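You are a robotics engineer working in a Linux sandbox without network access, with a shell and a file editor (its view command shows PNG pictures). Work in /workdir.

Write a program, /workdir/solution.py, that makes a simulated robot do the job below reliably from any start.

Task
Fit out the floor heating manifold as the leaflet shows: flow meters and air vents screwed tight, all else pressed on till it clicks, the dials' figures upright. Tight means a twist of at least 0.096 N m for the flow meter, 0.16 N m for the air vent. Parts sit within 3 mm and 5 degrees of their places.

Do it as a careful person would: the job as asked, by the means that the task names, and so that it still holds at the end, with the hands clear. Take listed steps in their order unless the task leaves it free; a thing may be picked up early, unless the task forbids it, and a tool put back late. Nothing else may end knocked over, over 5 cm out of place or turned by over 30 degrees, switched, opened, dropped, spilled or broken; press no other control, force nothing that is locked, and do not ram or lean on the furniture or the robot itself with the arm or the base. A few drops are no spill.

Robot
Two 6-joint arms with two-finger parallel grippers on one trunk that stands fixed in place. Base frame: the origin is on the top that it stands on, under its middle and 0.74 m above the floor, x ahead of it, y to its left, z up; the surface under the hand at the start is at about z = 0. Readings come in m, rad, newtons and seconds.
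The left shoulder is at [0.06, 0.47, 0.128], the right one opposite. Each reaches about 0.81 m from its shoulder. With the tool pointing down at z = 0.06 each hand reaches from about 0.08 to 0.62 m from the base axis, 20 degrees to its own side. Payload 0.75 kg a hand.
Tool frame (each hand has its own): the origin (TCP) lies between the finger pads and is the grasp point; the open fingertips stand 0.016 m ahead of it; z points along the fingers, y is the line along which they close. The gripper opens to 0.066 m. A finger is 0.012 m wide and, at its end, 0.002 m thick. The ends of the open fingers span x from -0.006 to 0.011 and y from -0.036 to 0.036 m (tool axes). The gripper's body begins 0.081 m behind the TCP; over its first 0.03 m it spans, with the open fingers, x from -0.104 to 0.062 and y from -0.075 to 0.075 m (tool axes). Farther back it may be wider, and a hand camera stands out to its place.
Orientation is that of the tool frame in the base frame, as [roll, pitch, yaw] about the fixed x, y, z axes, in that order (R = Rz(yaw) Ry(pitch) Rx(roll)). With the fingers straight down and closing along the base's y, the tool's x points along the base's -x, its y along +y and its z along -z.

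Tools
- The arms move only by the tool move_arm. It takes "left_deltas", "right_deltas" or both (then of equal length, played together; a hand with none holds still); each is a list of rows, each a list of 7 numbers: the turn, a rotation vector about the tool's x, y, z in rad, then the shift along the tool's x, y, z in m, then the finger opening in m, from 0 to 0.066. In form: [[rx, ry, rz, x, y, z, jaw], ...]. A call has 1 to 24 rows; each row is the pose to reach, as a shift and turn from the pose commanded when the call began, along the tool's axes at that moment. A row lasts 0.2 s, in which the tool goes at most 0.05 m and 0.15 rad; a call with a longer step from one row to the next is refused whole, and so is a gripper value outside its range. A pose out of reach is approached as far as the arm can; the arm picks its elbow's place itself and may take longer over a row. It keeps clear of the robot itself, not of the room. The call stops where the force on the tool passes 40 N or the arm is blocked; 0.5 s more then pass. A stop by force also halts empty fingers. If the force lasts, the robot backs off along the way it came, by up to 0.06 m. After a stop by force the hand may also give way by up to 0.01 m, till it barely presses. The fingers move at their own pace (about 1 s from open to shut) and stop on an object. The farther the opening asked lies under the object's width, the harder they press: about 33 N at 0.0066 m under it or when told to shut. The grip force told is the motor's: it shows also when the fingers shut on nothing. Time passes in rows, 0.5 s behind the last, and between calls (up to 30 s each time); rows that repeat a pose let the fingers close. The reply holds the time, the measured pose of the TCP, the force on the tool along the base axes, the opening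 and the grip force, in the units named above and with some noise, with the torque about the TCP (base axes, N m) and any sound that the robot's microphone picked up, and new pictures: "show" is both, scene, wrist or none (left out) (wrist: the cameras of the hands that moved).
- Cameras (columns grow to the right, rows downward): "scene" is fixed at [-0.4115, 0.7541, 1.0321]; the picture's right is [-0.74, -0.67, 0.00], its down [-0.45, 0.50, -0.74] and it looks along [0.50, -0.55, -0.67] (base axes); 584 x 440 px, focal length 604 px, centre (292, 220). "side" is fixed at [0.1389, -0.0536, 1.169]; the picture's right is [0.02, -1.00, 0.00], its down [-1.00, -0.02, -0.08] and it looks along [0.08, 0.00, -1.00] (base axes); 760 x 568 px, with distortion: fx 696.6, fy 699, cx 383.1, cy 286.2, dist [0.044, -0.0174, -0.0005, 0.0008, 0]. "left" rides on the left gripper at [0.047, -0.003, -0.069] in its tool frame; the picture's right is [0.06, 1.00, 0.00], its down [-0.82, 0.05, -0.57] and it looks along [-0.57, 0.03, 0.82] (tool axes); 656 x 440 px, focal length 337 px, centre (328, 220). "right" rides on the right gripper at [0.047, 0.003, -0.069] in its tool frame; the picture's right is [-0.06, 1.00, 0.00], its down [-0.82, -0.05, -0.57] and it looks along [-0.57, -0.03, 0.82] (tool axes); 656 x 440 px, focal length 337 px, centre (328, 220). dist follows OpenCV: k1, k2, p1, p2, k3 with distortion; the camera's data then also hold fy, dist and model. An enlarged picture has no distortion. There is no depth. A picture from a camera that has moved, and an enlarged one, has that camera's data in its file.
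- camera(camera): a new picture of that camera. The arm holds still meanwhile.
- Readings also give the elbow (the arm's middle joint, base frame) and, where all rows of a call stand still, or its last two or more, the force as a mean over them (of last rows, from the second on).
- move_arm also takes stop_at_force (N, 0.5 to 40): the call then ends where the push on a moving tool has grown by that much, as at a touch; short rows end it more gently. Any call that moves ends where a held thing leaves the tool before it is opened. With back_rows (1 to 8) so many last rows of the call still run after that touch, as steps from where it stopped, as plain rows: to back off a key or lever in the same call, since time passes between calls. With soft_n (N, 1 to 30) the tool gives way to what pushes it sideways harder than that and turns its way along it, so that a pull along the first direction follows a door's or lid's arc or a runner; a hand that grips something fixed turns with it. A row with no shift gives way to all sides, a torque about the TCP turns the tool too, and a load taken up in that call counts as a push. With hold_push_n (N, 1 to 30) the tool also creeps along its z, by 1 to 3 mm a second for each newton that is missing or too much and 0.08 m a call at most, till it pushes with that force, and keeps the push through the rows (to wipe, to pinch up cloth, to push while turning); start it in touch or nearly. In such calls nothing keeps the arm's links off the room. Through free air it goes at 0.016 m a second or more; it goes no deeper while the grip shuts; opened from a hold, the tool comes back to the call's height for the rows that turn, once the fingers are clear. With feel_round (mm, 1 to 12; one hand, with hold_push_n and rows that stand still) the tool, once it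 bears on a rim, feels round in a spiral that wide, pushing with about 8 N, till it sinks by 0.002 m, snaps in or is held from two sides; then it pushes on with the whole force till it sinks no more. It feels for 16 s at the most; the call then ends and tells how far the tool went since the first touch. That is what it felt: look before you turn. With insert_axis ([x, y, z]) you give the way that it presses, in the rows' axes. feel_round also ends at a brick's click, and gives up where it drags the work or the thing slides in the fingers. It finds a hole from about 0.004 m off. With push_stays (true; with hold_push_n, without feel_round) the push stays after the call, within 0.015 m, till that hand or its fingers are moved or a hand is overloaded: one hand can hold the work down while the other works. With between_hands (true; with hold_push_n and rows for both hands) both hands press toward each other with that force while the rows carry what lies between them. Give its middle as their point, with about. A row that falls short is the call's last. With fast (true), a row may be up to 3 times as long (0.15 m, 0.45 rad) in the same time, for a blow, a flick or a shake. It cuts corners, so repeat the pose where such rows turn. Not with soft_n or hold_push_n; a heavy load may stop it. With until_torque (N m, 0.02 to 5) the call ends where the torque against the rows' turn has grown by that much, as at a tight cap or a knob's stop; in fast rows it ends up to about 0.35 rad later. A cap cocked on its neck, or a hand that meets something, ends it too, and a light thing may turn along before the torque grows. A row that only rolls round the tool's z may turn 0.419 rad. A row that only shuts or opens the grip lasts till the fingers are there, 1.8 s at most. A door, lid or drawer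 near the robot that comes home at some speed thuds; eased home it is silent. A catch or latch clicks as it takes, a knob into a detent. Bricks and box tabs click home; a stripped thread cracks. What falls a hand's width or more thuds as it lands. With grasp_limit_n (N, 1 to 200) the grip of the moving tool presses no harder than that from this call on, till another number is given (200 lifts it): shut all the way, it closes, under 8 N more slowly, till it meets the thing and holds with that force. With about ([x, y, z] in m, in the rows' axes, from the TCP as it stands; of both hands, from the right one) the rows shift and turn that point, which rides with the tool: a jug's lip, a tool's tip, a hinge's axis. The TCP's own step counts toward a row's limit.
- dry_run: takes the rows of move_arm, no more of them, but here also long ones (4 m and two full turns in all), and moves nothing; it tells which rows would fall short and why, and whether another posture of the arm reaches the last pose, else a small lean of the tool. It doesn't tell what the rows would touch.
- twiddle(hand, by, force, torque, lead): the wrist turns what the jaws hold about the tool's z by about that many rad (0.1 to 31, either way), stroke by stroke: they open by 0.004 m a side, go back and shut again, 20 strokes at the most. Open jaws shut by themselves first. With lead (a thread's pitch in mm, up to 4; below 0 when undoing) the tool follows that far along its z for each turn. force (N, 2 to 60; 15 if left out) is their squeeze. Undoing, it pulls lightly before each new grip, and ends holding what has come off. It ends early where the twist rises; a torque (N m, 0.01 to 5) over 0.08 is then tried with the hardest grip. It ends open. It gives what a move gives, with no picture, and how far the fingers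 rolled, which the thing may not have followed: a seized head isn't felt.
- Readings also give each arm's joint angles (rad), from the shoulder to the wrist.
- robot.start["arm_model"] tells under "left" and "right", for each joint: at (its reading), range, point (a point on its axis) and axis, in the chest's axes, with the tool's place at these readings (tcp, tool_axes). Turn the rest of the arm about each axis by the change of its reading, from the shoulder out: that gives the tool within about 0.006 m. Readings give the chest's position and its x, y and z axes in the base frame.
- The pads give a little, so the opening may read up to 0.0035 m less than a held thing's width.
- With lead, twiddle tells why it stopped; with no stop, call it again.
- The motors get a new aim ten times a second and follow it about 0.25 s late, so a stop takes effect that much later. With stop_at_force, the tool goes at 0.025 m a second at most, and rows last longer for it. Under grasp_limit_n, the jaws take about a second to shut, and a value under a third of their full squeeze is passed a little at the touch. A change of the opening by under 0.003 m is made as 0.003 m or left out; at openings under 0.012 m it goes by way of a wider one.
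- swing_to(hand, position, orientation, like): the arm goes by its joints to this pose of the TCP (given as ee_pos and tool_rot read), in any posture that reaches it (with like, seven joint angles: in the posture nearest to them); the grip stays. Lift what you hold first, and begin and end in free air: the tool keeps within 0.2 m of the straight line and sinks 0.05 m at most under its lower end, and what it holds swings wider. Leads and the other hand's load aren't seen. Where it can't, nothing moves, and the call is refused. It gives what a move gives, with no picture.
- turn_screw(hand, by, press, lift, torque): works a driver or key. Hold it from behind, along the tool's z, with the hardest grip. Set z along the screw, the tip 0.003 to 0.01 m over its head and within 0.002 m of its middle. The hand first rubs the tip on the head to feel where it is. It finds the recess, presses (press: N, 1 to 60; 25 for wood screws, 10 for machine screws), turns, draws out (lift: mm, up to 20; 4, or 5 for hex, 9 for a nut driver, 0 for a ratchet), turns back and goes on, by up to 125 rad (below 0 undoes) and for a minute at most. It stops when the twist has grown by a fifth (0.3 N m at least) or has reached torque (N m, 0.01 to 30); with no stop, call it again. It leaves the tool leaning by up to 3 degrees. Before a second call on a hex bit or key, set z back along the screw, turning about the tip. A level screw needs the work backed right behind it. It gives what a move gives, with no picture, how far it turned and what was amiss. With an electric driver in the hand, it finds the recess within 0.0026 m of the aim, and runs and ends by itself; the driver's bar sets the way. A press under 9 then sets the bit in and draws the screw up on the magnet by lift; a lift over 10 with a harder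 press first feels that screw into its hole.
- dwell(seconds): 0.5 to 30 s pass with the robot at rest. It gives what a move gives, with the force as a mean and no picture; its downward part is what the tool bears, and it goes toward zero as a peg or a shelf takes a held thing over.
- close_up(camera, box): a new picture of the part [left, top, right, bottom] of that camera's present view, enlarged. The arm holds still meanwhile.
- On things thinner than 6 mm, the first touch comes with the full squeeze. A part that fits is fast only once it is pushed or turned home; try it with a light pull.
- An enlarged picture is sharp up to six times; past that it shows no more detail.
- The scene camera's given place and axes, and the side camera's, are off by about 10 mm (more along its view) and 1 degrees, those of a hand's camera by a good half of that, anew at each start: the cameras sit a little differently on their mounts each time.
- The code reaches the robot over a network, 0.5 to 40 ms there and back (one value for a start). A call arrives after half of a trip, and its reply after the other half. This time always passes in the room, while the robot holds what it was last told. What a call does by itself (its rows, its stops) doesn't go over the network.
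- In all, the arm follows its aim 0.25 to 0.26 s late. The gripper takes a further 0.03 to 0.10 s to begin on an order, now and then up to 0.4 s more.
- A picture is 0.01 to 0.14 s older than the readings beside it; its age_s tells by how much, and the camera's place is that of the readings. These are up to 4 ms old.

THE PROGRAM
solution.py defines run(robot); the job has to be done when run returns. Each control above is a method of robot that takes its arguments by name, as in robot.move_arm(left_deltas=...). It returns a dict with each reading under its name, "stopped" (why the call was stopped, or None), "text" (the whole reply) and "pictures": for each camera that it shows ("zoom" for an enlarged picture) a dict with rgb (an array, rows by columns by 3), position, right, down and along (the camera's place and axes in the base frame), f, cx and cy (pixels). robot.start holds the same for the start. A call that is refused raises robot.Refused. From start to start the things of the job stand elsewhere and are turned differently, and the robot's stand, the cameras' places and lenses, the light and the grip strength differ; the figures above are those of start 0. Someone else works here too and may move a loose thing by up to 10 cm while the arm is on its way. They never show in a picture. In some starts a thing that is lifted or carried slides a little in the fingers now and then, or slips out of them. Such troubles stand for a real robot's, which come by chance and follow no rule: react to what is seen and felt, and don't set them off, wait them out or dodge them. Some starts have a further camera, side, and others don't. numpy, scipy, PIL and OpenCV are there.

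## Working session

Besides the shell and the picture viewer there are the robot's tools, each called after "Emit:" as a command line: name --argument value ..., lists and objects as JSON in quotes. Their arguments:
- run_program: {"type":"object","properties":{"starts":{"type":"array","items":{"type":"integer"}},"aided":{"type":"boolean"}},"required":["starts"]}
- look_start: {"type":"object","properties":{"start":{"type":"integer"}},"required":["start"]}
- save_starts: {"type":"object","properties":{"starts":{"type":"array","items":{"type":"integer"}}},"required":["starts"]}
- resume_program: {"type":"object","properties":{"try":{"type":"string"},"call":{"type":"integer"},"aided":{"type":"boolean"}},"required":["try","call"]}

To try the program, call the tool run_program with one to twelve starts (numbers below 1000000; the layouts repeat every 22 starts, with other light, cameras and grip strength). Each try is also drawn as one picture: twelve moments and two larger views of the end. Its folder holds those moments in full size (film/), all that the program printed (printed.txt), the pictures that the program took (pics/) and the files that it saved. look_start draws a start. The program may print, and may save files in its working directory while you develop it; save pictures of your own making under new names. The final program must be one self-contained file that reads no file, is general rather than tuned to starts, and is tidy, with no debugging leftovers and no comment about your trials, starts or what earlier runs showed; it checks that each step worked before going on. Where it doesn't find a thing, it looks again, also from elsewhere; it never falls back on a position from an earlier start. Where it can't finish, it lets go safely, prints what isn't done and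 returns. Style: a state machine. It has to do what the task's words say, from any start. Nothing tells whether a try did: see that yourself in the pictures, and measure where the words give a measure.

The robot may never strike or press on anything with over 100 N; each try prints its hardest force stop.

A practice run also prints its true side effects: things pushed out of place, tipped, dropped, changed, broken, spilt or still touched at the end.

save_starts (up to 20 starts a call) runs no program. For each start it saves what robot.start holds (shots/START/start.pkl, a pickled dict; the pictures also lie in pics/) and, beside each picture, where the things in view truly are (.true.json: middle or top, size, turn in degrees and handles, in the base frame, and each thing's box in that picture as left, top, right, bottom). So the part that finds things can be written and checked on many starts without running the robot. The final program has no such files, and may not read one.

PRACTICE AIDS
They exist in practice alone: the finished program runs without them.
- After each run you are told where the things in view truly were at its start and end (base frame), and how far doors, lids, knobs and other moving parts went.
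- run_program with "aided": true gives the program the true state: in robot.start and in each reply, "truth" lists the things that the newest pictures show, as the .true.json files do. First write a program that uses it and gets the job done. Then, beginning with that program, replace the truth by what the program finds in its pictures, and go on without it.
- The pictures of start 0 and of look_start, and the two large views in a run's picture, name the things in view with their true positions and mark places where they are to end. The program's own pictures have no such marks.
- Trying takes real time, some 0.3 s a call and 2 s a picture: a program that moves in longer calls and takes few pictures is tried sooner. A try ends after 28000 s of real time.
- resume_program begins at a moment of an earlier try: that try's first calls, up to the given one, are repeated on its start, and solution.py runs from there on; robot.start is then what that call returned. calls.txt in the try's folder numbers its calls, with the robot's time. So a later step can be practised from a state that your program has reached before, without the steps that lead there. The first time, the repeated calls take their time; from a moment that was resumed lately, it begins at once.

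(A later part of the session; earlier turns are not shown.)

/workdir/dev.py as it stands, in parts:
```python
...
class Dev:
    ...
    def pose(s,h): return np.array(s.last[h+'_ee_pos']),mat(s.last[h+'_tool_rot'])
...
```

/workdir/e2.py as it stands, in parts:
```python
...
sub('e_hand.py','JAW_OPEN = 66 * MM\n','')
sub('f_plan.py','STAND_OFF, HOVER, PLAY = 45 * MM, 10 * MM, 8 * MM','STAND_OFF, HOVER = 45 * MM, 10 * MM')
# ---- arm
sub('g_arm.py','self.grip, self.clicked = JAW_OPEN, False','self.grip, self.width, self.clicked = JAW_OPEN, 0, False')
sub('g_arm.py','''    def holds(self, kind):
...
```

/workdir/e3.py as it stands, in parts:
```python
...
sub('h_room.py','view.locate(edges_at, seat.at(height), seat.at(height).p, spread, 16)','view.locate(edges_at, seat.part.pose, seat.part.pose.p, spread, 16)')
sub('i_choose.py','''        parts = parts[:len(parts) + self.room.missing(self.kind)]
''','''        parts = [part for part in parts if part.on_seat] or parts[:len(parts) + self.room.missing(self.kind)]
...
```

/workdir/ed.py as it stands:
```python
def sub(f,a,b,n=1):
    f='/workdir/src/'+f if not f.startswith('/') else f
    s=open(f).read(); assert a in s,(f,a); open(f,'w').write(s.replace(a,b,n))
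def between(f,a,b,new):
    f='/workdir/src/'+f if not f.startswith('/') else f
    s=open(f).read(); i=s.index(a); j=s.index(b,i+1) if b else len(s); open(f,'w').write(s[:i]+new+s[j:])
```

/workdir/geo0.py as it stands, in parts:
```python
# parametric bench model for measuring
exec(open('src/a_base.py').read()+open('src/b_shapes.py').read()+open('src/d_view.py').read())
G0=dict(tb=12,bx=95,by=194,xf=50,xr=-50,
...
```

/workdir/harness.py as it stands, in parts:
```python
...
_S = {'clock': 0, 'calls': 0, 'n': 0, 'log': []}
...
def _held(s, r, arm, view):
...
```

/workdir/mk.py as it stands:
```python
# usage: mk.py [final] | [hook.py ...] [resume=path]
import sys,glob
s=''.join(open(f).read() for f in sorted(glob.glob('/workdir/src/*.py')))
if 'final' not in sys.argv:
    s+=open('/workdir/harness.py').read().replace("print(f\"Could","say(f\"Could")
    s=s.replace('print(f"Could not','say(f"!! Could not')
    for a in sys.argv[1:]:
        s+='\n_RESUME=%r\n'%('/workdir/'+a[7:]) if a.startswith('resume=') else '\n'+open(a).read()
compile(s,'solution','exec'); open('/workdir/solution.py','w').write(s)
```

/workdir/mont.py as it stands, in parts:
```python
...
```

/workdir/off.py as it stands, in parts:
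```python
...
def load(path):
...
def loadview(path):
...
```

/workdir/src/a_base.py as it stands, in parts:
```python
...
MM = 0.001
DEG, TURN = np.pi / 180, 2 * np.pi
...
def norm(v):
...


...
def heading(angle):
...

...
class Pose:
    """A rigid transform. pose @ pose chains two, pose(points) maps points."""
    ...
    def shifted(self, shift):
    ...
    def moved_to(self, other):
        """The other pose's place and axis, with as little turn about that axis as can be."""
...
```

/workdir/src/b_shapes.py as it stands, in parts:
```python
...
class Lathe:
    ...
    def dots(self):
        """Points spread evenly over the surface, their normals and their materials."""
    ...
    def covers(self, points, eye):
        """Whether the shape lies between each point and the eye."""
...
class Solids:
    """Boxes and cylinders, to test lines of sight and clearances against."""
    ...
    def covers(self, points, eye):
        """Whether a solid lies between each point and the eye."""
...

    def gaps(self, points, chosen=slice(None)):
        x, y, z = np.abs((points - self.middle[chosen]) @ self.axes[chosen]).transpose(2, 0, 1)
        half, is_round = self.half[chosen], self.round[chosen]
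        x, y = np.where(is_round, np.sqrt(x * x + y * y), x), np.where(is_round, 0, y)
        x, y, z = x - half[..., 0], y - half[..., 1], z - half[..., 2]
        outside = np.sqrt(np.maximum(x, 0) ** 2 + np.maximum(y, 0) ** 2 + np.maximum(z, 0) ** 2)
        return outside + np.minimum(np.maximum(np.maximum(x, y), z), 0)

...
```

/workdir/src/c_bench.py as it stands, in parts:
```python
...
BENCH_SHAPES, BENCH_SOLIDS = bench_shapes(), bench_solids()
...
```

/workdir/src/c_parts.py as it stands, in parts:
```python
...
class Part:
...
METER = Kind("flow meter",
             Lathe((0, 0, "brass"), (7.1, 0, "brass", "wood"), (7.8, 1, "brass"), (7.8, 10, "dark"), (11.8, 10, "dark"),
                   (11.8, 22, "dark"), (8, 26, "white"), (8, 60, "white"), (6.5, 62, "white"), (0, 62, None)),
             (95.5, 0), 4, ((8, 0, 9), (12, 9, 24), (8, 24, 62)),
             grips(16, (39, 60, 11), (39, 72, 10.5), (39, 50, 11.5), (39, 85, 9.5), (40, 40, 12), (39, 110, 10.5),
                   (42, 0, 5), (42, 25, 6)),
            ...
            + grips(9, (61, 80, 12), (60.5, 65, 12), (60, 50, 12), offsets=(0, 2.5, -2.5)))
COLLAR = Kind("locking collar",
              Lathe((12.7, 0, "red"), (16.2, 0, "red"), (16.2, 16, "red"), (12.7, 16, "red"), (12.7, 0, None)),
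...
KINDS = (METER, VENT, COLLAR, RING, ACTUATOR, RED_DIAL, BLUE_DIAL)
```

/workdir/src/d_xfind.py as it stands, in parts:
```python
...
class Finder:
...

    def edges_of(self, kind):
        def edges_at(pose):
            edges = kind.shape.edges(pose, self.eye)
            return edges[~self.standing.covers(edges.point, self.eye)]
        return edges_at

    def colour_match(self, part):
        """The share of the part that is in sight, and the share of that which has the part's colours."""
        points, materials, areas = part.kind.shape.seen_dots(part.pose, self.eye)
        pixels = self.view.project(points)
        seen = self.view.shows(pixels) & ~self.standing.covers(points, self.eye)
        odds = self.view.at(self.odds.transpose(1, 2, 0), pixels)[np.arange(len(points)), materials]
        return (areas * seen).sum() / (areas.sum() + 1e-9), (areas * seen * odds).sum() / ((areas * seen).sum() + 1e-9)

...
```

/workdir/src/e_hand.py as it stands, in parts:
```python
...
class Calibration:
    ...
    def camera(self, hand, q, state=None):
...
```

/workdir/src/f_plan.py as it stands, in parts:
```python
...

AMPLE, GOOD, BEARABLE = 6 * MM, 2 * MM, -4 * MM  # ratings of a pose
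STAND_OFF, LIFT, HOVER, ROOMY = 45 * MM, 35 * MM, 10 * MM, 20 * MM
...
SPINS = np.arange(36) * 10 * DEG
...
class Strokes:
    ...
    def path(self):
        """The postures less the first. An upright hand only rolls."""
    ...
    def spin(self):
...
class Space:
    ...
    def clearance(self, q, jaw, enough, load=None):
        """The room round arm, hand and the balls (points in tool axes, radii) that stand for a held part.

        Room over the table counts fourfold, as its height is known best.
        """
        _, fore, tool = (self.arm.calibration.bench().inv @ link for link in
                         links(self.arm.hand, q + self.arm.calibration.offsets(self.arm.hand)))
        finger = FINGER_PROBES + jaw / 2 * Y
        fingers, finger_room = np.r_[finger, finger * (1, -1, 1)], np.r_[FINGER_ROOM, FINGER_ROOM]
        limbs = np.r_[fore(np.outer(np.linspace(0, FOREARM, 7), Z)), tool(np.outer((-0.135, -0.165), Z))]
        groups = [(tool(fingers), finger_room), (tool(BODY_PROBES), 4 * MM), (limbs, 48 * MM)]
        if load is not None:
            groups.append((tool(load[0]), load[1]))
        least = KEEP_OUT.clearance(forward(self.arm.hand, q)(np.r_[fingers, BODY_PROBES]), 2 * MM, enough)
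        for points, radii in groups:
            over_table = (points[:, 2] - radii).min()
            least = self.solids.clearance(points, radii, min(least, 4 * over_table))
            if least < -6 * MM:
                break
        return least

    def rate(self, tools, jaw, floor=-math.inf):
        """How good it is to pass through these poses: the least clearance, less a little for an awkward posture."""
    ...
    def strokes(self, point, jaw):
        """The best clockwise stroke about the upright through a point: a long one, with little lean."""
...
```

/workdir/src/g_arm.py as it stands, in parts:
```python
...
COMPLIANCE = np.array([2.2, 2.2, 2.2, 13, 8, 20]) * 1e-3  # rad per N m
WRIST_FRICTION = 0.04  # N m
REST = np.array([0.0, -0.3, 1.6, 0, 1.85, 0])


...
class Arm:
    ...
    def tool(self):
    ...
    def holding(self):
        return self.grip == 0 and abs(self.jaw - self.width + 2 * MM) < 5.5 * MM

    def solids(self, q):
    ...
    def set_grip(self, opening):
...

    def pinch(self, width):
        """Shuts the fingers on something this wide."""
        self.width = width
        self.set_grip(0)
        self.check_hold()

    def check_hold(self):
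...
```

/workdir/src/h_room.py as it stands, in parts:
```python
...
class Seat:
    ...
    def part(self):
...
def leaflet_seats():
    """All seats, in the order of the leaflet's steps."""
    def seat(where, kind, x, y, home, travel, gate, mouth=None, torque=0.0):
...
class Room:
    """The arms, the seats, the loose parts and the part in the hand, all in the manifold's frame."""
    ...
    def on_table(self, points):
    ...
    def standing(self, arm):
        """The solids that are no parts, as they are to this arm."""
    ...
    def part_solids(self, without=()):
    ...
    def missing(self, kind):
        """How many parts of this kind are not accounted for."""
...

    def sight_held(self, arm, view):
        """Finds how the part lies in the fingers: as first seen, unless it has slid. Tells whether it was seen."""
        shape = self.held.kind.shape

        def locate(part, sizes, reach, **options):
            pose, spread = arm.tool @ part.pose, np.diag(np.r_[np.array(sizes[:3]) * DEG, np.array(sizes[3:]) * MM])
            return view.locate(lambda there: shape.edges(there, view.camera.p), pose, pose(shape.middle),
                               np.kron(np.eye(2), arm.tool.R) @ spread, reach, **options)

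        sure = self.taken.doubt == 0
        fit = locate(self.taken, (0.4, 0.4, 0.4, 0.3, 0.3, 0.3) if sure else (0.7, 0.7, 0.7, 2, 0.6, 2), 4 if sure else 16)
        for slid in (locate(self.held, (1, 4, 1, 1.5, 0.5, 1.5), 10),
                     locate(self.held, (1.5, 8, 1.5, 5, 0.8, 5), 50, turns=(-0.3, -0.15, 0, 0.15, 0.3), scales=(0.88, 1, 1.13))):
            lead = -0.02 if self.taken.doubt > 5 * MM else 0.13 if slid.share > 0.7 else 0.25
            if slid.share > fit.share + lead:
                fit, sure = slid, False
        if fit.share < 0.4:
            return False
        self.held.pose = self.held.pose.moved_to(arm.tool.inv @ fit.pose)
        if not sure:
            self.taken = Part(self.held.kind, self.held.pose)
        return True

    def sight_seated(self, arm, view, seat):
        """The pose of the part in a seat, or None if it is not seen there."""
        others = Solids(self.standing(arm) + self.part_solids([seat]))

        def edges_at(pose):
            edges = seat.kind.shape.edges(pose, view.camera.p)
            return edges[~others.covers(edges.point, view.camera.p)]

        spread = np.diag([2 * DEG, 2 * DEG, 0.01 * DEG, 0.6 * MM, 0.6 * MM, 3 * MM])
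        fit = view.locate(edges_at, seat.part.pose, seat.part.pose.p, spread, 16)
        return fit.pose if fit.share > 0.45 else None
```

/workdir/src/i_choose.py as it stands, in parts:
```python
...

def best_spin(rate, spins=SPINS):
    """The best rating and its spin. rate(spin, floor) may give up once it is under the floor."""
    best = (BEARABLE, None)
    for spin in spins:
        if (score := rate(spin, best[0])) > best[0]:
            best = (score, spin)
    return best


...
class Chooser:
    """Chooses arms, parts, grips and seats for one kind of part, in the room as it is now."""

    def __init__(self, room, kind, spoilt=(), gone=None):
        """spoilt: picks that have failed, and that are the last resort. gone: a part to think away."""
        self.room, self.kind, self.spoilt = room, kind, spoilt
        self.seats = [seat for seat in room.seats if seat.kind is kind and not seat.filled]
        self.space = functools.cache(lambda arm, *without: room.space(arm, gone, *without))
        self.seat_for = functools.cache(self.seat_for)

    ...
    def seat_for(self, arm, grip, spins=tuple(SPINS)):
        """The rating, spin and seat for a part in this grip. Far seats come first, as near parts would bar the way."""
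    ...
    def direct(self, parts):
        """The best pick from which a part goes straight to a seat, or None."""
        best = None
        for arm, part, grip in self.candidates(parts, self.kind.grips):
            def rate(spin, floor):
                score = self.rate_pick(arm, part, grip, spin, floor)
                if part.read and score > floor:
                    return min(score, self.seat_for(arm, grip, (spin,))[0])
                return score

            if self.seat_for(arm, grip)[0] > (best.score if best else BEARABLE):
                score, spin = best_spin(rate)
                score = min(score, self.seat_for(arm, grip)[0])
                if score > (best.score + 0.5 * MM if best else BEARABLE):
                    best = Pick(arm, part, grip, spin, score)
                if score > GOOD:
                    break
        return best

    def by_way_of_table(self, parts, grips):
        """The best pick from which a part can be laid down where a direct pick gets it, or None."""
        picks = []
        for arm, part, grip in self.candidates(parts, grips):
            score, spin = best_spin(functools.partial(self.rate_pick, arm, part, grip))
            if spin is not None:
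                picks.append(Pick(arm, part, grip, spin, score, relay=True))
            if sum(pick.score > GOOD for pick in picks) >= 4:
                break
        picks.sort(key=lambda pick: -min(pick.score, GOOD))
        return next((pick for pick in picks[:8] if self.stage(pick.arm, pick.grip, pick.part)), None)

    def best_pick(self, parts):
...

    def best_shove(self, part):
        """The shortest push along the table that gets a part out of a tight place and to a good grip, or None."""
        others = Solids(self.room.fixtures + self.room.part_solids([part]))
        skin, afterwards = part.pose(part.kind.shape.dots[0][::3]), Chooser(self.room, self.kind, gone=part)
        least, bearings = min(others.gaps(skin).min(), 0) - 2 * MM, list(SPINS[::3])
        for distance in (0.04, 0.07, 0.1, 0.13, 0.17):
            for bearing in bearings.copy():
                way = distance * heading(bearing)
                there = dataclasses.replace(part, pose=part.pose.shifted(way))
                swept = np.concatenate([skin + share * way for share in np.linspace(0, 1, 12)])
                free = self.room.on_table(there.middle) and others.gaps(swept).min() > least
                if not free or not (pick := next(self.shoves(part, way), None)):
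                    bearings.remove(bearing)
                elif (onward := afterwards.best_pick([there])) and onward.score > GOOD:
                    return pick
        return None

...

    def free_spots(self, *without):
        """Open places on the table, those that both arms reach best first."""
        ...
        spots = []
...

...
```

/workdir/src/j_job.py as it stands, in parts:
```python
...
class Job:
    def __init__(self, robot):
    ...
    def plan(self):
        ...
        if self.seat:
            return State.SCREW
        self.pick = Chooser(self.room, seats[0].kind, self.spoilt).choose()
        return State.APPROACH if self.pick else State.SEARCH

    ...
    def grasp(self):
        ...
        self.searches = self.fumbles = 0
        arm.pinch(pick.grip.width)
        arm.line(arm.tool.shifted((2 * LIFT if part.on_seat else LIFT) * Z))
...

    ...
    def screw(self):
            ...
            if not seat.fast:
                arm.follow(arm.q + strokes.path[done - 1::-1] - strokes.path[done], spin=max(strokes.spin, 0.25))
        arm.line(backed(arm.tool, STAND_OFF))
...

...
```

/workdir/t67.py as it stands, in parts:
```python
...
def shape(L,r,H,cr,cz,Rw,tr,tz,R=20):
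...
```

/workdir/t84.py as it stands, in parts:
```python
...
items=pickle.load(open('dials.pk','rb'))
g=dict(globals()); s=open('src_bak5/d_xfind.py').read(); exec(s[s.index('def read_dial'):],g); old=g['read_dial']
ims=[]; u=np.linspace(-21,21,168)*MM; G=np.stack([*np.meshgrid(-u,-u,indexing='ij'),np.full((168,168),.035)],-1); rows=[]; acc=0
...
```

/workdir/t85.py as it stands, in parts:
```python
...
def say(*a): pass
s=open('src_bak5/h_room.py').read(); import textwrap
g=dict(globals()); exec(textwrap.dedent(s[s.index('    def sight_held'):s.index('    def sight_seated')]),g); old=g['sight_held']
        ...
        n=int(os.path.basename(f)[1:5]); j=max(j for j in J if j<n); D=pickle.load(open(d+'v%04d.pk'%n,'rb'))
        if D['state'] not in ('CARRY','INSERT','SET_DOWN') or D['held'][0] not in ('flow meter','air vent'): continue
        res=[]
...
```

View /workdir/v/a.png

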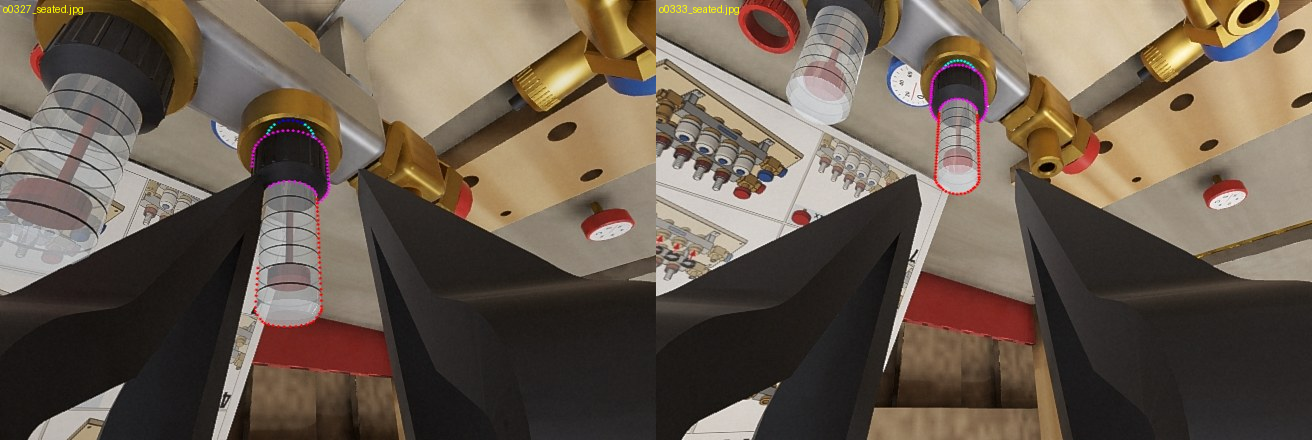

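```bash
cd /workdir && rm -rf src_bak6 && cp -r src src_bak6 && cat > /tmp/e.py <<'E'
exec(open('/workdir/ed.py').read())
sub('g_arm.py','''    def pinch(self, width):
        """Shuts the fingers on something this wide."""
        self.width = width
        self.set_grip(0)
        self.check_hold()
''','''    def pinch(self, *widths):
        """Shuts the fingers on something of one of these widths."""
        self.set_grip(0)
        self.width = min(widths, key=lambda width: abs(self.jaw + PAD_GIVE - width))
        self.check_hold()
''')
sub('g_arm.py','return self.grip == 0 and abs(self.jaw - self.width + 2 * MM) < 5.5 * MM','return self.grip == 0 and self.jaw > 2 * MM and abs(self.jaw + PAD_GIVE - self.width) < 5.5 * MM')
sub('g_arm.py','WRIST_FRICTION = 0.04  # N m\n','WRIST_FRICTION = 0.04  # N m\nPAD_GIVE = 2 * MM\n')
sub('j_job.py','arm.pinch(pick.grip.width)','arm.pinch(pick.grip.width, *(2 * radius * MM for radius, _, _ in part.kind.body if pick.relay))')
sub('j_job.py','spin=max(strokes.spin, 0.25))','spin=strokes.spin)')
sub('f_plan.py','AMPLE, GOOD, BEARABLE = 6 * MM, 2 * MM, -4 * MM  # ratings of a pose','AMPLE, GOOD, BEARABLE, LAST_RESORT = 6 * MM, 2 * MM, -4 * MM, -9 * MM  # ratings of a pose')
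sub('f_plan.py','if least < -6 * MM:','if least < LAST_RESORT:')
sub('i_choose.py','''def best_spin(rate, spins=SPINS):
    """The best rating and its spin. rate(spin, floor) may give up once it is under the floor."""
    best = (BEARABLE, None)
''','''def best_spin(rate, spins=SPINS, floor=BEARABLE):
    """The best rating and its spin. rate(spin, floor) may give up once it is under the floor."""
    best = (floor, None)
''')
sub('i_choose.py','''    def __init__(self, room, kind, spoilt=(), gone=None):
        """spoilt: picks that have failed, and that are the last resort. gone: a part to think away."""
        self.room, self.kind, self.spoilt = room, kind, spoilt
''','''    def __init__(self, room, kind, spoilt=(), floor=BEARABLE, gone=None):
        """spoilt: picks that have failed. floor: the rating that a pick must pass. gone: a part to think away."""
        self.room, self.kind, self.spoilt, self.floor = room, kind, spoilt, floor
''')
sub('i_choose.py','''                score, spin = best_spin(rate)
                score = min(score, self.seat_for(arm, grip)[0])
                if score > (best.score + 0.5 * MM if best else BEARABLE):''','''                score, spin = best_spin(rate, floor=self.floor)
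                score = min(score, self.seat_for(arm, grip)[0])
                if score > (best.score + 0.5 * MM if best else self.floor):''')
sub('i_choose.py','''            if self.seat_for(arm, grip)[0] > (best.score if best else BEARABLE):''','''            if self.seat_for(arm, grip)[0] > max(best.score if best else BEARABLE, BEARABLE):''')
sub('i_choose.py','score, spin = best_spin(functools.partial(self.rate_pick, arm, part, grip))','score, spin = best_spin(functools.partial(self.rate_pick, arm, part, grip), floor=self.floor)')
between('i_choose.py','    def best_shove(self, part):','    def free_spots','''    def best_shove(self, part, floor):
        """The shortest push that gets a part to a good grip, else the push to the best grip over the floor, or None."""
        others = Solids(self.room.fixtures + self.room.part_solids([part]))
        skin, afterwards = part.pose(part.kind.shape.dots[0][::3]), Chooser(self.room, self.kind, gone=part)
        least, bearings, best = min(others.gaps(skin).min(), 0) - 2 * MM, list(SPINS[::3]), None
        for distance in (0.04, 0.07, 0.1, 0.13, 0.17):
            for bearing in bearings.copy():
                way = distance * heading(bearing)
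                there = dataclasses.replace(part, pose=part.pose.shifted(way))
                swept = np.concatenate([skin + share * way for share in np.linspace(0, 1, 12)])
                free = self.room.on_table(there.middle) and others.gaps(swept).min() > least
                if not free or not (pick := next(self.shoves(part, way), None)):
                    bearings.remove(bearing)
                elif (onward := afterwards.best_pick([there])) and onward.score > floor:
                    best, floor = pick, onward.score
                    if floor > GOOD:
                        return best
        return best

    def choose(self):
        parts = sorted((part for part in self.room.loose if part.kind is self.kind), key=lambda part: -part.merit)
        parts = [part for part in parts if part.on_seat] or parts[:len(parts) + self.room.missing(self.kind)]
        best = self.best_pick(parts)
        score = best.score if best else self.floor
        if score < -1.5 * MM:
            shoves = (self.best_shove(part, score + 2.5 * MM) for part in parts if not part.on_seat)
            return next(filter(None, shoves), best)
        return best

''')
sub('j_job.py','''        self.pick = Chooser(self.room, seats[0].kind, self.spoilt).choose()
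''','''        floor = BEARABLE if self.searches < 3 else LAST_RESORT
        self.pick = Chooser(self.room, seats[0].kind, self.spoilt, floor).choose()
''')
E
python3 /tmp/e.py && cat > t91.py <<'E'
exec(open('off.py').read())
d='runs/036_start104/'
job=load(d+'j0352.pk'); room=job.room
for fl in (BEARABLE,LAST_RESORT):
    t=time.time(); Chooser(room,METER,job.spoilt,fl).choose(); print(time.time()-t)
C=Chooser(room,METER,job.spoilt,LAST_RESORT); p=C.best_pick([p for p in room.loose if p.kind is METER]); print(p and (p.score,p.relay,p.grip.width))
E
python3 t91.py; grep -n "valve actuator 1" runs/036_start105/dev.txt | head
```

```text
  pick ('right', 'flow meter [107. -71.  11.] tilt 96 d0.7', 'lean -104 w0 SHOVE [ -0. -78.   0.]', 'spin 0', 'score 3.5')
8.386805295944214
  pick ('right', 'flow meter [107. -71.  11.] tilt 96 d0.7', 'lean -104 w0 SHOVE [ -0. -78.   0.]', 'spin 0', 'score 3.5')
9.436412334442139
(np.float64(-0.004263752646463071), True, 0.016)
847:1725 #1315 INSERT valve actuator 1
850:1733 #1322 INSERT valve actuator 1
853:1737 #1327 INSERT valve actuator 1
876:1779 #1360 INSERT valve actuator 1
887:1798 #1378     seated valve actuator 1 True 0.82 263 [ 0.4  0.   0.  -0.1 -0.2 -0.4]
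```

```bash
cd /workdir && sed -n 832,888p runs/036_start105/dev.txt | cut -c1-200; grep -n "adapter ring 1" runs/036_start105/dev.txt | head
```

```text
1703 #1299     seated valve actuator 2 True 0.61 204 [-0.3  0.1 -0.   0.2 -0.3  1. ]
1703 #1299 PLAN 
1703 #1299   pick ('right', 'valve actuator [-121. -468.   26.] tilt 0 d7.8', 'lean -30 w44 ', 'spin 160', 'score 1.4')
1703 #1299 APPROACH 
1708 #1302     look r free
1708 #1302     scan missing [0, 0, 0, 0, 0, 0, 0] interest 224 + [] - ['valve actuator [-190. -328.   26.] tilt 0 d0.8']
1708 #1302 GRASP 
1710 #1305     look r free
1713 #1307       line z 36.2 [0.2 1.  0.9] F [0.3 0.2 1.6]
1716 #1311     look r free
1716 #1311     held True 0.79/0.79/0.78 215 slid [-0.1 -0.2  0.   0.1 -0.  -0. ] mid [ 4.8  0.1 10.1] lean -30.7 0.0 jaw 42.2
1716 #1311 CARRY 
1716 #1311     route pace 0.6 6
1725 #1315     look r free
1725 #1315     held True 0.54/0.52/0.52 214 slid [-0.4 -0.   0.   0.  -0.1 -0.1] mid [ 4.7  0.1 10.3] lean -31.1 0.0 jaw 42.2
1725 #1315 INSERT valve actuator 1
1732 #1321     look r free
1732 #1321     held False 0.38/0.38/0.38 213 slid [-0.2  0.1 -0.  -0.1  0.4 -0.1] mid [ 4.7  0.1 10.3] lean -31.1 0.0 jaw 42.2
1733 #1322 INSERT valve actuator 1
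1736 #1326     look r free
1736 #1326     held False 0.36/0.35/0.36 213 slid [-0.3 -0.  -0.   0.   0.4 -0.2] mid [ 4.7  0.1 10.3] lean -31.1 0.0 jaw 42.2
1737 #1327 INSERT valve actuator 1
1739 #1330     look r free
1739 #1330     held False 0.37/0.36/0.34 213 slid [-0.6 -0.  -0.   0.  -0.  -0.1] mid [ 4.7  0.1 10.3] lean -31.1 0.0 jaw 42.2
1740 #1331 SET_DOWN 
1740 #1331     route pace 0.6 6
1744 #1334     look r free
1744 #1334     held True 0.74/0.74/0.74 215 slid [-0.1 -0.1 -0.   0.1 -0.  -0. ] mid [ 4.9  0.  10.1] lean -30.9 0.2 jaw 42.2
1747 #1336       line z 36.4 [-0.8  1.5  1.2] F [ 0.8 -0.9  6.9]
1751 #1341     look r free
1751 #1341     scan missing [0, 0, 0, 0, 0, 0, 0] interest 224 + ['valve actuator [-186.  -24.   26.] tilt 0 d0.8'] - ['valve actuator [-123. -466.   26.] tilt 0 d0.8']
1751 #1341 PLAN 
1751 #1341   pick ('left', 'valve actuator [-186.  -24.   26.] tilt 0 d0.8', 'lean -0 w44 ', 'spin 190', 'score 5.2')
1751 #1341 APPROACH 
1760 #1345     look l free
1760 #1345     scan missing [0, 0, 0, 0, 0, 0, 0] interest 222 + [] - []
1760 #1345 GRASP 
1762 #1348     look l free
1768 #1352       line z 36.0 [-0.7  0.3 -2.9] F [0.5 0.1 0.9]
1771 #1356     look l free
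1771 #1356     held True 0.75/0.74/0.75 216 slid [0.1 0.1 0.  0.  0.  0.1] mid [3.6 0.2 5.5] lean 0.2 0.2 jaw 42.2
1771 #1356 CARRY 
1779 #1360     look l 0.76 319 [0.  0.  0.1 0.2 0.1 0.4]
1779 #1360     held True 0.74/0.75/0.76 213 slid [-0.1  0.2  6.1 -0.1 -0.   0.1] mid [3.6 0.1 5.4] lean 0.2 0.2 jaw 42.2
1779 #1360 INSERT valve actuator 1
1784 #1365     look l 0.78 275 [ 0.  -0.  -0.   0.1 -0.   0.1]
1784 #1365     held True 0.73/0.74/0.74 216 slid [ 0. -0.  0.  0.  0. -0.] mid [3.6 0.1 5.5] lean 0.2 0.1 jaw 42.2
1791 #1371       sink off [0. 0.] rim +0.0 depth 6.0 at [-0.  -0.7] F [-0.1 -0.3  4.6]
1791 #1371 PRESS 
1793 #1372       press 18 z 104.0 [-0.2 -0.2 -0.1 -0.1  0.1 -0.1] F [ 0.3  1.7 17.1]
1794 #1373       ! move_arm ['heard: snap']
1794 #1373       press 30 z 103.9 [-0.2 -0.1 -0.1 -0.3  0.5 -1.2] F [-1.2  2.2 22.8]
1794 #1373 RELEASE 
1797 #1376 CHECK 
1798 #1378     look l 0.79 618 [ 0.1  0.  -0.1 -0.2 -0.2  0. ]
1798 #1378     seated valve actuator 1 True 0.82 263 [ 0.4  0.   0.  -0.1 -0.2 -0.4]
1798 #1378 PLAN 
656:1412 #1069 INSERT adapter ring 1
674:1451 #1095 INSERT adapter ring 1
691:1488 #1120 INSERT adapter ring 1
725:1551 #1169 INSERT adapter ring 1
738:1573 #1189     seated adapter ring 1 True 0.69 119 [ 2.2  2.1 -0.  -0.1 -0.3  0.5]
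```

```bash
cd /workdir && python3 mont.py v/a.png 2 1 runs/036_start105/o1315_held.jpg runs/036_start105/o1321_held.jpg; sed -n 645,740p runs/036_start105/dev.txt | grep -v "look [lr]" | cut -c1-170
```

```text
1387 #1050 APPROACH 
1392 #1053     scan missing [0, 0, 0, 0, 2, 0, 0] interest 478 + [] - []
1392 #1053 GRASP 
1402 #1061       line z 19.9 [ 1.9 -0.1  1.2] F [-0.1 -0.8  2.3]
1405 #1065     held True 0.98/1.00/1.00 132 slid [-0.2 -0.8  7.1  0.1  0.  -0.2] mid [ 2.6 -0.  14.2] lean 15.7 0.1 jaw 34.7
1405 #1065 CARRY 
1412 #1069     held True 0.81/0.80/0.81 131 slid [-0.2 -0.1 -7.2 -0.  -0.  -0. ] mid [ 2.6 -0.1 14.2] lean 15.8 0.1 jaw 34.7
1412 #1069 INSERT adapter ring 1
1417 #1074     held True 0.74/0.74/0.74 130 slid [-0.1  0.3  0.  -0.  -0.  -0.1] mid [ 2.5 -0.1 14.2] lean 15.7 0.2 jaw 34.7
1426 #1081       sink off [0. 0.] rim +0.0 depth 7.3 at [0.4 0.6] F [1.6 5.3 2. ]
1426 #1081 PRESS 
1428 #1082       press 18 z 101.1 [-0.2  0.1 -0.  -0.3 -0.8 -2.2] F [-0.6 -1.8  4.5]
1430 #1083       press 30 z 99.0 [-0.   0.  -0.  -0.1  0.1 -0.1] F [ 1.4  5.4 17.8]
1432 #1084       press 42 z 98.9 [ 0.1 -0.  -0.  -0.3 -0.2 -0.2] F [ 0.7  1.5 20.9]
1434 #1085       press 54 z 98.7 [-0.  -0.1  0.2 -0.3 -0.1 -1.1] F [ 1.8  6.7 27. ]
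1435 #1086       press 64 z 97.6 [-0.4 -0.1  0.4 -0.3 -1.1 -3.3] F [ 3.9 10.  37.5]
1436 #1087       ! move_arm ['stopped in row 2 (right hand): the force on the tool passed its limit at 40 N (the readings are from after the stop); the commanded pose is 
1436 #1087 !! Could not press the part till it clicks: stopped: stopped in row 2 (right hand): the force on the tool passed its limit at 40 N (the readings are from after
1436 #1087 RECOVER 
1439 #1090     held True 0.41/0.91/0.92 130 slid [0.2 0.1 0.  0.  0.  0.2] mid [ 5.  -0.1 10.5] lean 16.3 0.6 jaw 34.3
1439 #1090 CARRY 
1451 #1095     held True 0.77/0.79/0.79 131 slid [ 0.9  0.4  7.2 -0.   0.1  0.1] mid [ 5.  -0.1 10.5] lean 16.1 0.8 jaw 34.3
1451 #1095 INSERT adapter ring 1
1456 #1100     held True 0.76/0.80/0.80 131 slid [ 1.   0.  -7.2  0.   0.1  0.2] mid [ 5.  -0.1 10.5] lean 16.0 0.8 jaw 34.3
1465 #1107       sink off [0. 0.] rim +0.0 depth 6.4 at [0.4 0.4] F [ 0.8 -0.3  1.3]
1465 #1107 PRESS 
1467 #1108       press 18 z 102.0 [ 0.   0.1  0.  -0.5 -0.3 -2.4] F [0.9 0.4 7.3]
1469 #1109       press 30 z 99.6 [ 0.2  0.1  0.  -0.1 -0.1 -0.4] F [ 0.   1.3 15.4]
1470 #1110       press 42 z 99.2 [ 0.2  0.2  0.  -0.2  0.1 -0.3] F [ 2.7  7.6 25.2]
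1472 #1111       press 54 z 98.9 [0.4 0.1 0.  0.1 0.1 0.1] F [ 1.6  4.6 28.7]
1474 #1112       ! move_arm ['stopped in row 6 (right hand): the force on the tool passed its limit at 41 N (the readings are from after the stop); the commanded pose is 
1474 #1112 !! Could not press the part till it clicks: stopped: stopped in row 6 (right hand): the force on the tool passed its limit at 41 N (the readings are from after
1474 #1112 RECOVER 
1476 #1115     held True 0.82/0.82/0.83 131 slid [-0.   0.3 -7.3 -0.  -0.  -0. ] mid [ 5.  -0.1 10.4] lean 16.4 0.8 jaw 34.3
1476 #1115 CARRY 
1488 #1120     held True 0.82/0.82/0.83 130 slid [ 0.2  0.5  0.  -0.   0.   0.1] mid [ 5.  -0.1 10.4] lean 16.3 0.9 jaw 34.3
1488 #1120 INSERT adapter ring 1
1494 #1126     held True 0.76/0.77/0.79 132 slid [ 0.5 -0.3 -7.2  0.   0.1  0.1] mid [ 5.  -0.1 10.4] lean 16.1 0.6 jaw 34.3
1503 #1132       sink off [0. 0.] rim +0.0 depth 3.2 at [-0.3  0.4] F [-0.4  0.1  0.5]
1504 #1133       press 16 z 105.2 [-0.2  0.1  0.2  0.2 -0.7 -5.6] F [0.3 0.5 0.4]
1504 #1133 PRESS 
1505 #1134       press 18 z 99.6 [ 0.1 -0.1  0.3 -0.  -0.1 -0.4] F [1.1 0.8 9.8]
1507 #1135       press 30 z 99.3 [ 0.3 -0.2  0.3  0.1 -0.1  0. ] F [ 2.5  5.2 17.7]
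1509 #1136       press 42 z 99.4 [ 0.3  0.   0.3 -0.2  0.  -0.2] F [ 2.2  6.3 24.5]
1510 #1137       press 54 z 99.2 [ 0.3  0.   0.3  0.  -0.  -0.1] F [ 2.   5.3 28.3]
1512 #1138       ! move_arm ['stopped in row 6 (right hand): the force on the tool passed its limit at 41 N (the readings are from after the stop); the commanded pose is 
1512 #1138 !! Could not press the part till it clicks: stopped: stopped in row 6 (right hand): the force on the tool passed its limit at 41 N (the readings are from after
1512 #1138 RECOVER 
1514 #1141     held True 0.88/0.87/0.87 131 slid [-0.2  0.2 -0.  -0.  -0.   0.1] mid [ 5.1 -0.1 10.3] lean 16.4 0.7 jaw 34.3
1514 #1141 SET_DOWN 
1522 #1146     held True 0.98/0.98/0.98 132 slid [ 0.3 -0.  -7.2  0.   0.   0. ] mid [ 5.1 -0.1 10.3] lean 16.5 0.7 jaw 34.3
1525 #1148       line z 18.9 [ 1.2 -0.1 -2.3] F [0.  1.1 1.5]
1529 #1153     scan missing [0, 0, 0, 0, 2, 0, 0] interest 475 + ['adapter ring [-184.  -25.    6.] tilt 0 d0.8'] - ['adapter ring [ 197. -403.    6.] tilt 0 d0.9']
1529 #1153 PLAN 
1529 #1153   pick ('left', 'adapter ring [-184.  -25.    6.] tilt 0 d0.8', 'lean -15 w36 ', 'spin 190', 'score 5.7')
1529 #1153 APPROACH 
1538 #1157     scan missing [0, 0, 0, 0, 2, 0, 0] interest 475 + [] - []
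1538 #1157 GRASP 
1544 #1162       line z 21.0 [-0.3 -0.9 -2.8] F [-0.9  3.5  0.8]
1547 #1166     held True 0.98/0.98/0.99 109 slid [-0.3  0.8  5.4 -0.2 -0.3 -0.3] mid [ 2.8  0.1 13. ] lean -13.7 -0.1 jaw 34.3
1547 #1166 CARRY 
1551 #1169     held True 0.94/0.93/0.94 109 slid [-0.5  0.1  5.4  0.1 -0.2 -0.3] mid [ 2.8  0.1 13. ] lean -13.4 -0.2 jaw 34.3
1551 #1169 INSERT adapter ring 1
1554 #1173     held True 0.92/0.92/0.92 110 slid [-0.2 -0.4  0.   0.1 -0.2 -0.2] mid [ 2.8  0.1 13. ] lean -13.4 -0.2 jaw 34.3
1563 #1180       sink off [0. 0.] rim +0.0 depth 9.4 at [ 0.4 -0.7] F [0.8 0.4 7.8]
1563 #1180 PRESS 
1565 #1181       press 18 z 99.0 [-0.4 -0.2 -0.  -0.4 -0.1 -0.2] F [-2.1  2.4 20.6]
1566 #1182       press 30 z 98.8 [-0.3 -0.1 -0.1 -0.3  0.6 -0.2] F [ 0.   0.3 21.8]
1567 #1183       press 42 z 98.6 [-0.3  0.   0.  -0.5  0.1 -0.5] F [-0.4  0.3 27. ]
1569 #1184       ! move_arm ['heard: snap']
1569 #1184       press 54 z 98.1 [-0.1  0.1  0.2 -0.   0.2 -2.4] F [ 3.6 -4.7 33.9]
1569 #1184 RELEASE 
1572 #1187 CHECK 
1573 #1189     seated adapter ring 1 True 0.69 119 [ 2.2  2.1 -0.  -0.1 -0.3  0.5]
1573 #1189 PLAN 
1573 #1189   pick ('right', 'valve actuator [  36. -371.   26.] tilt 0 d1.6', 'lean -0 w44 ', 'spin 20', 'score 6.0')
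```

View /workdir/v/a.png

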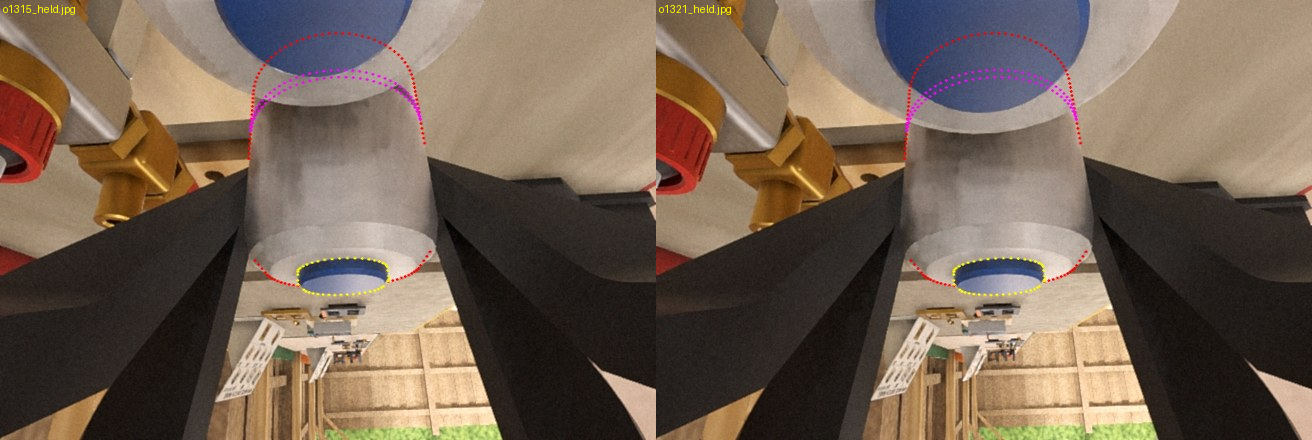

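```bash
cd /workdir && cat > /tmp/e.py <<'E'
exec(open('/workdir/ed.py').read())
sub('b_shapes.py','''    def gaps(self, points, chosen=slice(None)):''','''    def past(self, shape, eye):
        """For a shape at any pose, the edges that an eye sees of it past these solids."""
        def edges_at(pose):
            edges = shape.edges(pose, eye)
            return edges[~self.covers(edges.point, eye)]
        return edges_at

    def gaps(self, points, chosen=slice(None)):''')
between('d_xfind.py','    def edges_of(self, kind):','    def colour_match','''    def edges_of(self, kind):
        return self.standing.past(kind.shape, self.eye)

''')
between('h_room.py','    def sight_held(self, arm, view):',None,'''    def sight_held(self, arm, view):
        """Finds how the part lies in the fingers: as first seen, unless it has slid. Tells whether it was seen."""
        shape = self.held.kind.shape
        edges_at = Solids(BENCH_SOLIDS[:2] + self.part_solids(self.loose)).past(shape, view.camera.p)

        def locate(part, sizes, reach, **options):
            pose, spread = arm.tool @ part.pose, np.diag(np.r_[np.array(sizes[:3]) * DEG, np.array(sizes[3:]) * MM])
            spread = np.kron(np.eye(2), arm.tool.R) @ spread
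            return view.locate(edges_at, pose, pose(shape.middle), spread, reach, **options)

        sure = self.taken.doubt == 0
        if sure:
            fit = locate(self.taken, (0.4, 0.4, 0.4, 0.3, 0.3, 0.3), 4)
        else:
            fit = locate(self.taken, (0.7, 0.7, 0.7, 2, 0.6, 2), 16)
        near = locate(self.held, (1, 4, 1, 1.5, 0.5, 1.5), 10)
        far = locate(self.held, (1.5, 8, 1.5, 5, 0.8, 5), 50, turns=(-0.3, -0.15, 0, 0.15, 0.3), scales=(0.88, 1, 1.13))
        for slid in (near, far):
            lead = -0.02 if self.taken.doubt > 5 * MM else 0.13 if slid.share > 0.7 else 0.25
            if slid.share > fit.share + lead:
                fit, sure = slid, False
        if fit.share < 0.4:
            return False
        self.held.pose = self.held.pose.moved_to(arm.tool.inv @ fit.pose)
        if not sure:
            self.taken = Part(self.held.kind, self.held.pose)
        return True

    def sight_seated(self, arm, view, seat):
        """The pose of the part in a seat, or None if it is not seen there."""
        edges_at = Solids(self.standing(arm) + self.part_solids([seat])).past(seat.kind.shape, view.camera.p)
        spread = np.diag([2 * DEG, 2 * DEG, 0.01 * DEG, 0.6 * MM, 0.6 * MM, 3 * MM])
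        fit = view.locate(edges_at, seat.part.pose, seat.part.pose.p, spread, 16)
        return fit.pose if fit.share > 0.45 else None
''')
E
python3 /tmp/e.py && cat > t92.py <<'E'
exec(open('off.py').read())
def say(*a): pass
def _keep(*a): pass
import types
K={k.name:k for k in KINDS}
past=Solids.past
rows=[]
for d in sys.argv[1:]:
  for f in sorted(_g.glob(d+'/o*_held.jpg')):
    n=os.path.basename(f)[1:5]
    v,D=loadview(d+'/v%s.pk'%n)
    if D['state'] not in ('INSERT','CARRY') or D['held'][0] not in ('locking collar','adapter ring','valve actuator','red dial','blue dial','air vent'): continue
    res=[]
    for mode in (0,1):
        Solids.past=past if mode else (lambda s,shape,eye:(lambda pose:shape.edges(pose,eye)))
        room=Room.__new__(Room); room.seats=leaflet_seats(); room.loose=[]
        for s,(a,b) in zip(room.seats,D['seats']): s.filled,s.done,s.fast=a,b,b
        room.held=Part(K[D['held'][0]],Pose(*D['held'][1:])); room.taken=dataclasses.replace(room.held)
        arm=types.SimpleNamespace(tool=Pose(*D['tool']),jaw=D['jaw'])
        ok=room.sight_held(arm,v); res.append((ok,_S['first'].share,_S['first'].count,_S['prev'].share,_S['last'].share,room.held.pose))
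    dp=norm(res[0][5].p-res[1][5].p)*1e3
    rows.append((D['held'][0],res[0][1],res[1][1],dp))
    if dp>0.25 or res[0][0]!=res[1][0] or res[1][1]<0.5: print(d[-9:],n,D['held'][0],[('%s %.2f %d %.2f %.2f'%r[:5]) for r in res],'%.2f'%dp)
for k in K:
    r=np.array([x[1:] for x in rows if x[0]==k])
    if len(r): print(k,len(r),'share %.2f -> %.2f  min %.2f -> %.2f  dp mean %.2f max %.2f'%(r[:,0].mean(),r[:,1].mean(),r[:,0].min(),r[:,1].min(),r[:,2].mean(),r[:,2].max()))
E
(timeout 550 python3 t92.py runs/036_start105 runs/036_start107 runs/036_start101 runs/036_start15 > a1.txt 2>&1 & timeout 550 python3 t92.py runs/036_start11[0-2] runs/036_start109 > a2.txt 2>&1; wait); cat a1.txt a2.txt
```

```text
_start105 0652 locking collar ['True 0.45 81 0.59 0.55', 'True 0.59 55 0.68 0.69'] 0.37
_start105 1321 valve actuator ['False 0.38 213 0.38 0.38', 'True 0.84 89 0.83 0.83'] 0.13
_start105 1326 valve actuator ['False 0.36 213 0.35 0.36', 'True 0.89 80 0.86 0.86'] 0.12
_start105 1330 valve actuator ['False 0.36 214 0.36 0.34', 'True 0.83 86 0.82 0.81'] 0.15
_start101 0708 air vent ['True 0.48 111 0.54 0.52', 'True 0.48 111 0.54 0.52'] 0.00
air vent 24 share 0.65 -> 0.65  min 0.48 -> 0.48  dp mean 0.00 max 0.00
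locking collar 33 share 0.74 -> 0.77  min 0.45 -> 0.52  dp mean 0.05 max 0.37
adapter ring 38 share 0.90 -> 0.90  min 0.74 -> 0.74  dp mean 0.00 max 0.00
valve actuator 36 share 0.67 -> 0.74  min 0.36 -> 0.57  dp mean 0.02 max 0.15
red dial 8 share 0.82 -> 0.82  min 0.79 -> 0.79  dp mean 0.00 max 0.00
blue dial 8 share 0.92 -> 0.92  min 0.82 -> 0.82  dp mean 0.00 max 0.00
_start111 0634 locking collar ['True 0.48 85 0.64 0.64', 'True 0.67 71 0.72 0.72'] 0.31
_start111 1226 red dial ['True 0.39 114 0.85 0.85', 'True 0.39 114 0.85 0.85'] 0.00
_start112 0810 air vent ['False 0.33 98 0.34 0.42', 'False 0.33 98 0.34 0.42'] 0.00
air vent 24 share 0.65 -> 0.65  min 0.33 -> 0.33  dp mean 0.00 max 0.00
locking collar 32 share 0.72 -> 0.76  min 0.45 -> 0.54  dp mean 0.04 max 0.31
adapter ring 32 share 0.87 -> 0.87  min 0.63 -> 0.63  dp mean 0.00 max 0.00
valve actuator 32 share 0.68 -> 0.70  min 0.52 -> 0.52  dp mean 0.00 max 0.05
red dial 9 share 0.79 -> 0.79  min 0.39 -> 0.39  dp mean 0.00 max 0.00
blue dial 8 share 0.86 -> 0.86  min 0.77 -> 0.77  dp mean 0.00 max 0.00
```

```bash
cd /workdir && python3 mk.py final && awk 'length>120{print FILENAME":"FNR": "length}' src/*.py; python3 -m pyflakes solution.py 2>&1 | head; python3 - <<'E'
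import ast,re,collections
s=open('/workdir/solution.py').read(); t=ast.parse(s)
names=collections.Counter(re.findall(r'[A-Za-z_]\w*',s))
for n in ast.walk(t):
    if isinstance(n,(ast.FunctionDef,ast.ClassDef)) and names[n.name]<2: print('def',n.name)
    if isinstance(n,ast.Name) and isinstance(n.ctx,ast.Store) and names[n.id]<2: print('var',n.id)
    if isinstance(n,ast.Attribute) and isinstance(n.ctx,ast.Store) and names[n.attr]<2: print('attr',n.attr)
    if isinstance(n,ast.FunctionDef):
        used={m.id for m in ast.walk(n) if isinstance(m,ast.Name) and isinstance(m.ctx,ast.Load)}
        for a in n.args.args:
            if a.arg not in used and a.arg!='self': print('arg',n.name,a.arg)
        for m in ast.walk(n):
            if isinstance(m,ast.Name) and isinstance(m.ctx,ast.Store) and m.id not in used and m.id!='_': print('local',n.name,m.id)
E
head -5 solution.py; wc solution.py
```

```text
src/b_shapes.py:80: 121
src/c_bench.py:84: 128
src/c_parts.py:99: 123
src/c_parts.py:116: 121
src/d_xfind.py:176: 121
src/d_xfind.py:192: 126
src/g_arm.py:148: 122
src/h_room.py:59: 123
src/h_room.py:92: 125
src/h_room.py:127: 121
src/j_job.py:30: 125
src/j_job.py:185: 125
src/j_job.py:348: 121
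src/j_job.py:376: 124
python3.13: No module named pyflakes
def __matmul__
def __call__
def __len__
def __getitem__
def plan
def approach
def grasp
def carry
def release
def check
def recover
def finish
import collections
import contextlib
import dataclasses
import enum
import functools
  2475  15198 122493 solution.py
```

```bash
cd /workdir && awk 'length>120{print FILENAME":"FNR": "$0}' src/*.py
```

```text
src/b_shapes.py:80:                              self.normal[band, 0] * radial + self.normal[band, 1] * Z, MATERIALS.index(self.skin[band])))
src/c_bench.py:84: LEAFLET_BORDER = rectangle_edges(np.zeros(3), LEAFLET_HALF[0] * Y, LEAFLET_HALF[1] * Z, "bright", 16 * MM).placed(LEAFLET_SHEET)
src/c_parts.py:99: FINGERTIPS = grips(0, (5, 0, 16), (6, 15, 16), (7.5, 35, 16), cants=(0, 15, -15))  # for pushing, over a point of the table
src/c_parts.py:116:              grips(16, *itertools.product((36, 52), (90, 70, 110, 50, 130), (12,)), offsets=(0, 2.5, -2.5)) + END_TO_END)
src/d_xfind.py:176:             found = best_of(self.refine(there, 0.5) for guess in self.guesses(seed, kinds) for there in self.lies(guess))
src/d_xfind.py:192:         sides = [np.array([pose(LEAFLET_BORDER.point + side * LEAFLET_BORDER.out) for pose in poses]) for side in (-gap, gap)]
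src/g_arm.py:148:         self.play([np.where(np.abs(need) < 0.0012, self.aim, q + np.where(need * (edge - lag) > 0, edge, lag))], 2.5 * MM)
src/h_room.py:59:         self.cells = np.array([(x, y, 0.015) for x in np.arange(-0.46, 0.48, 0.025) for y in np.arange(-0.8, 0.86, 0.025)])
src/h_room.py:92:         fit = max((view.locate(finger_edges(arm.jaw).placed, Pose(depth * MM * Z), pivot, spread, 80, scales=(0.97, 1, 1.03))
src/h_room.py:127:                                        scales=(0.93, 1, 1.07), shrink=3) for start in starts), key=lambda fit: fit.worth)
src/j_job.py:30: PECKS = np.array([(0, 0), (1.3, 0), (-1.3, 0), (0.6, 1.2), (-0.6, -1.2), (-0.6, 1.2), (0.6, -1.2), (2.6, 0), (-2.6, 0)]) * MM
src/j_job.py:185:             arm.follow(arm.q + path[done + 1:done + count + 1] - path[done], spin=strokes.spin, **arm.bearing_down(point, 3))
src/j_job.py:348:             if rim and any(self.peck(along * np.cross(Z, across) + sideways * across, rim) for along, sideways in PECKS):
src/j_job.py:376:         strokes = max((room.space(arm, seat).strokes(point, opening) for arm in room.arms), key=lambda option: option.value)
```

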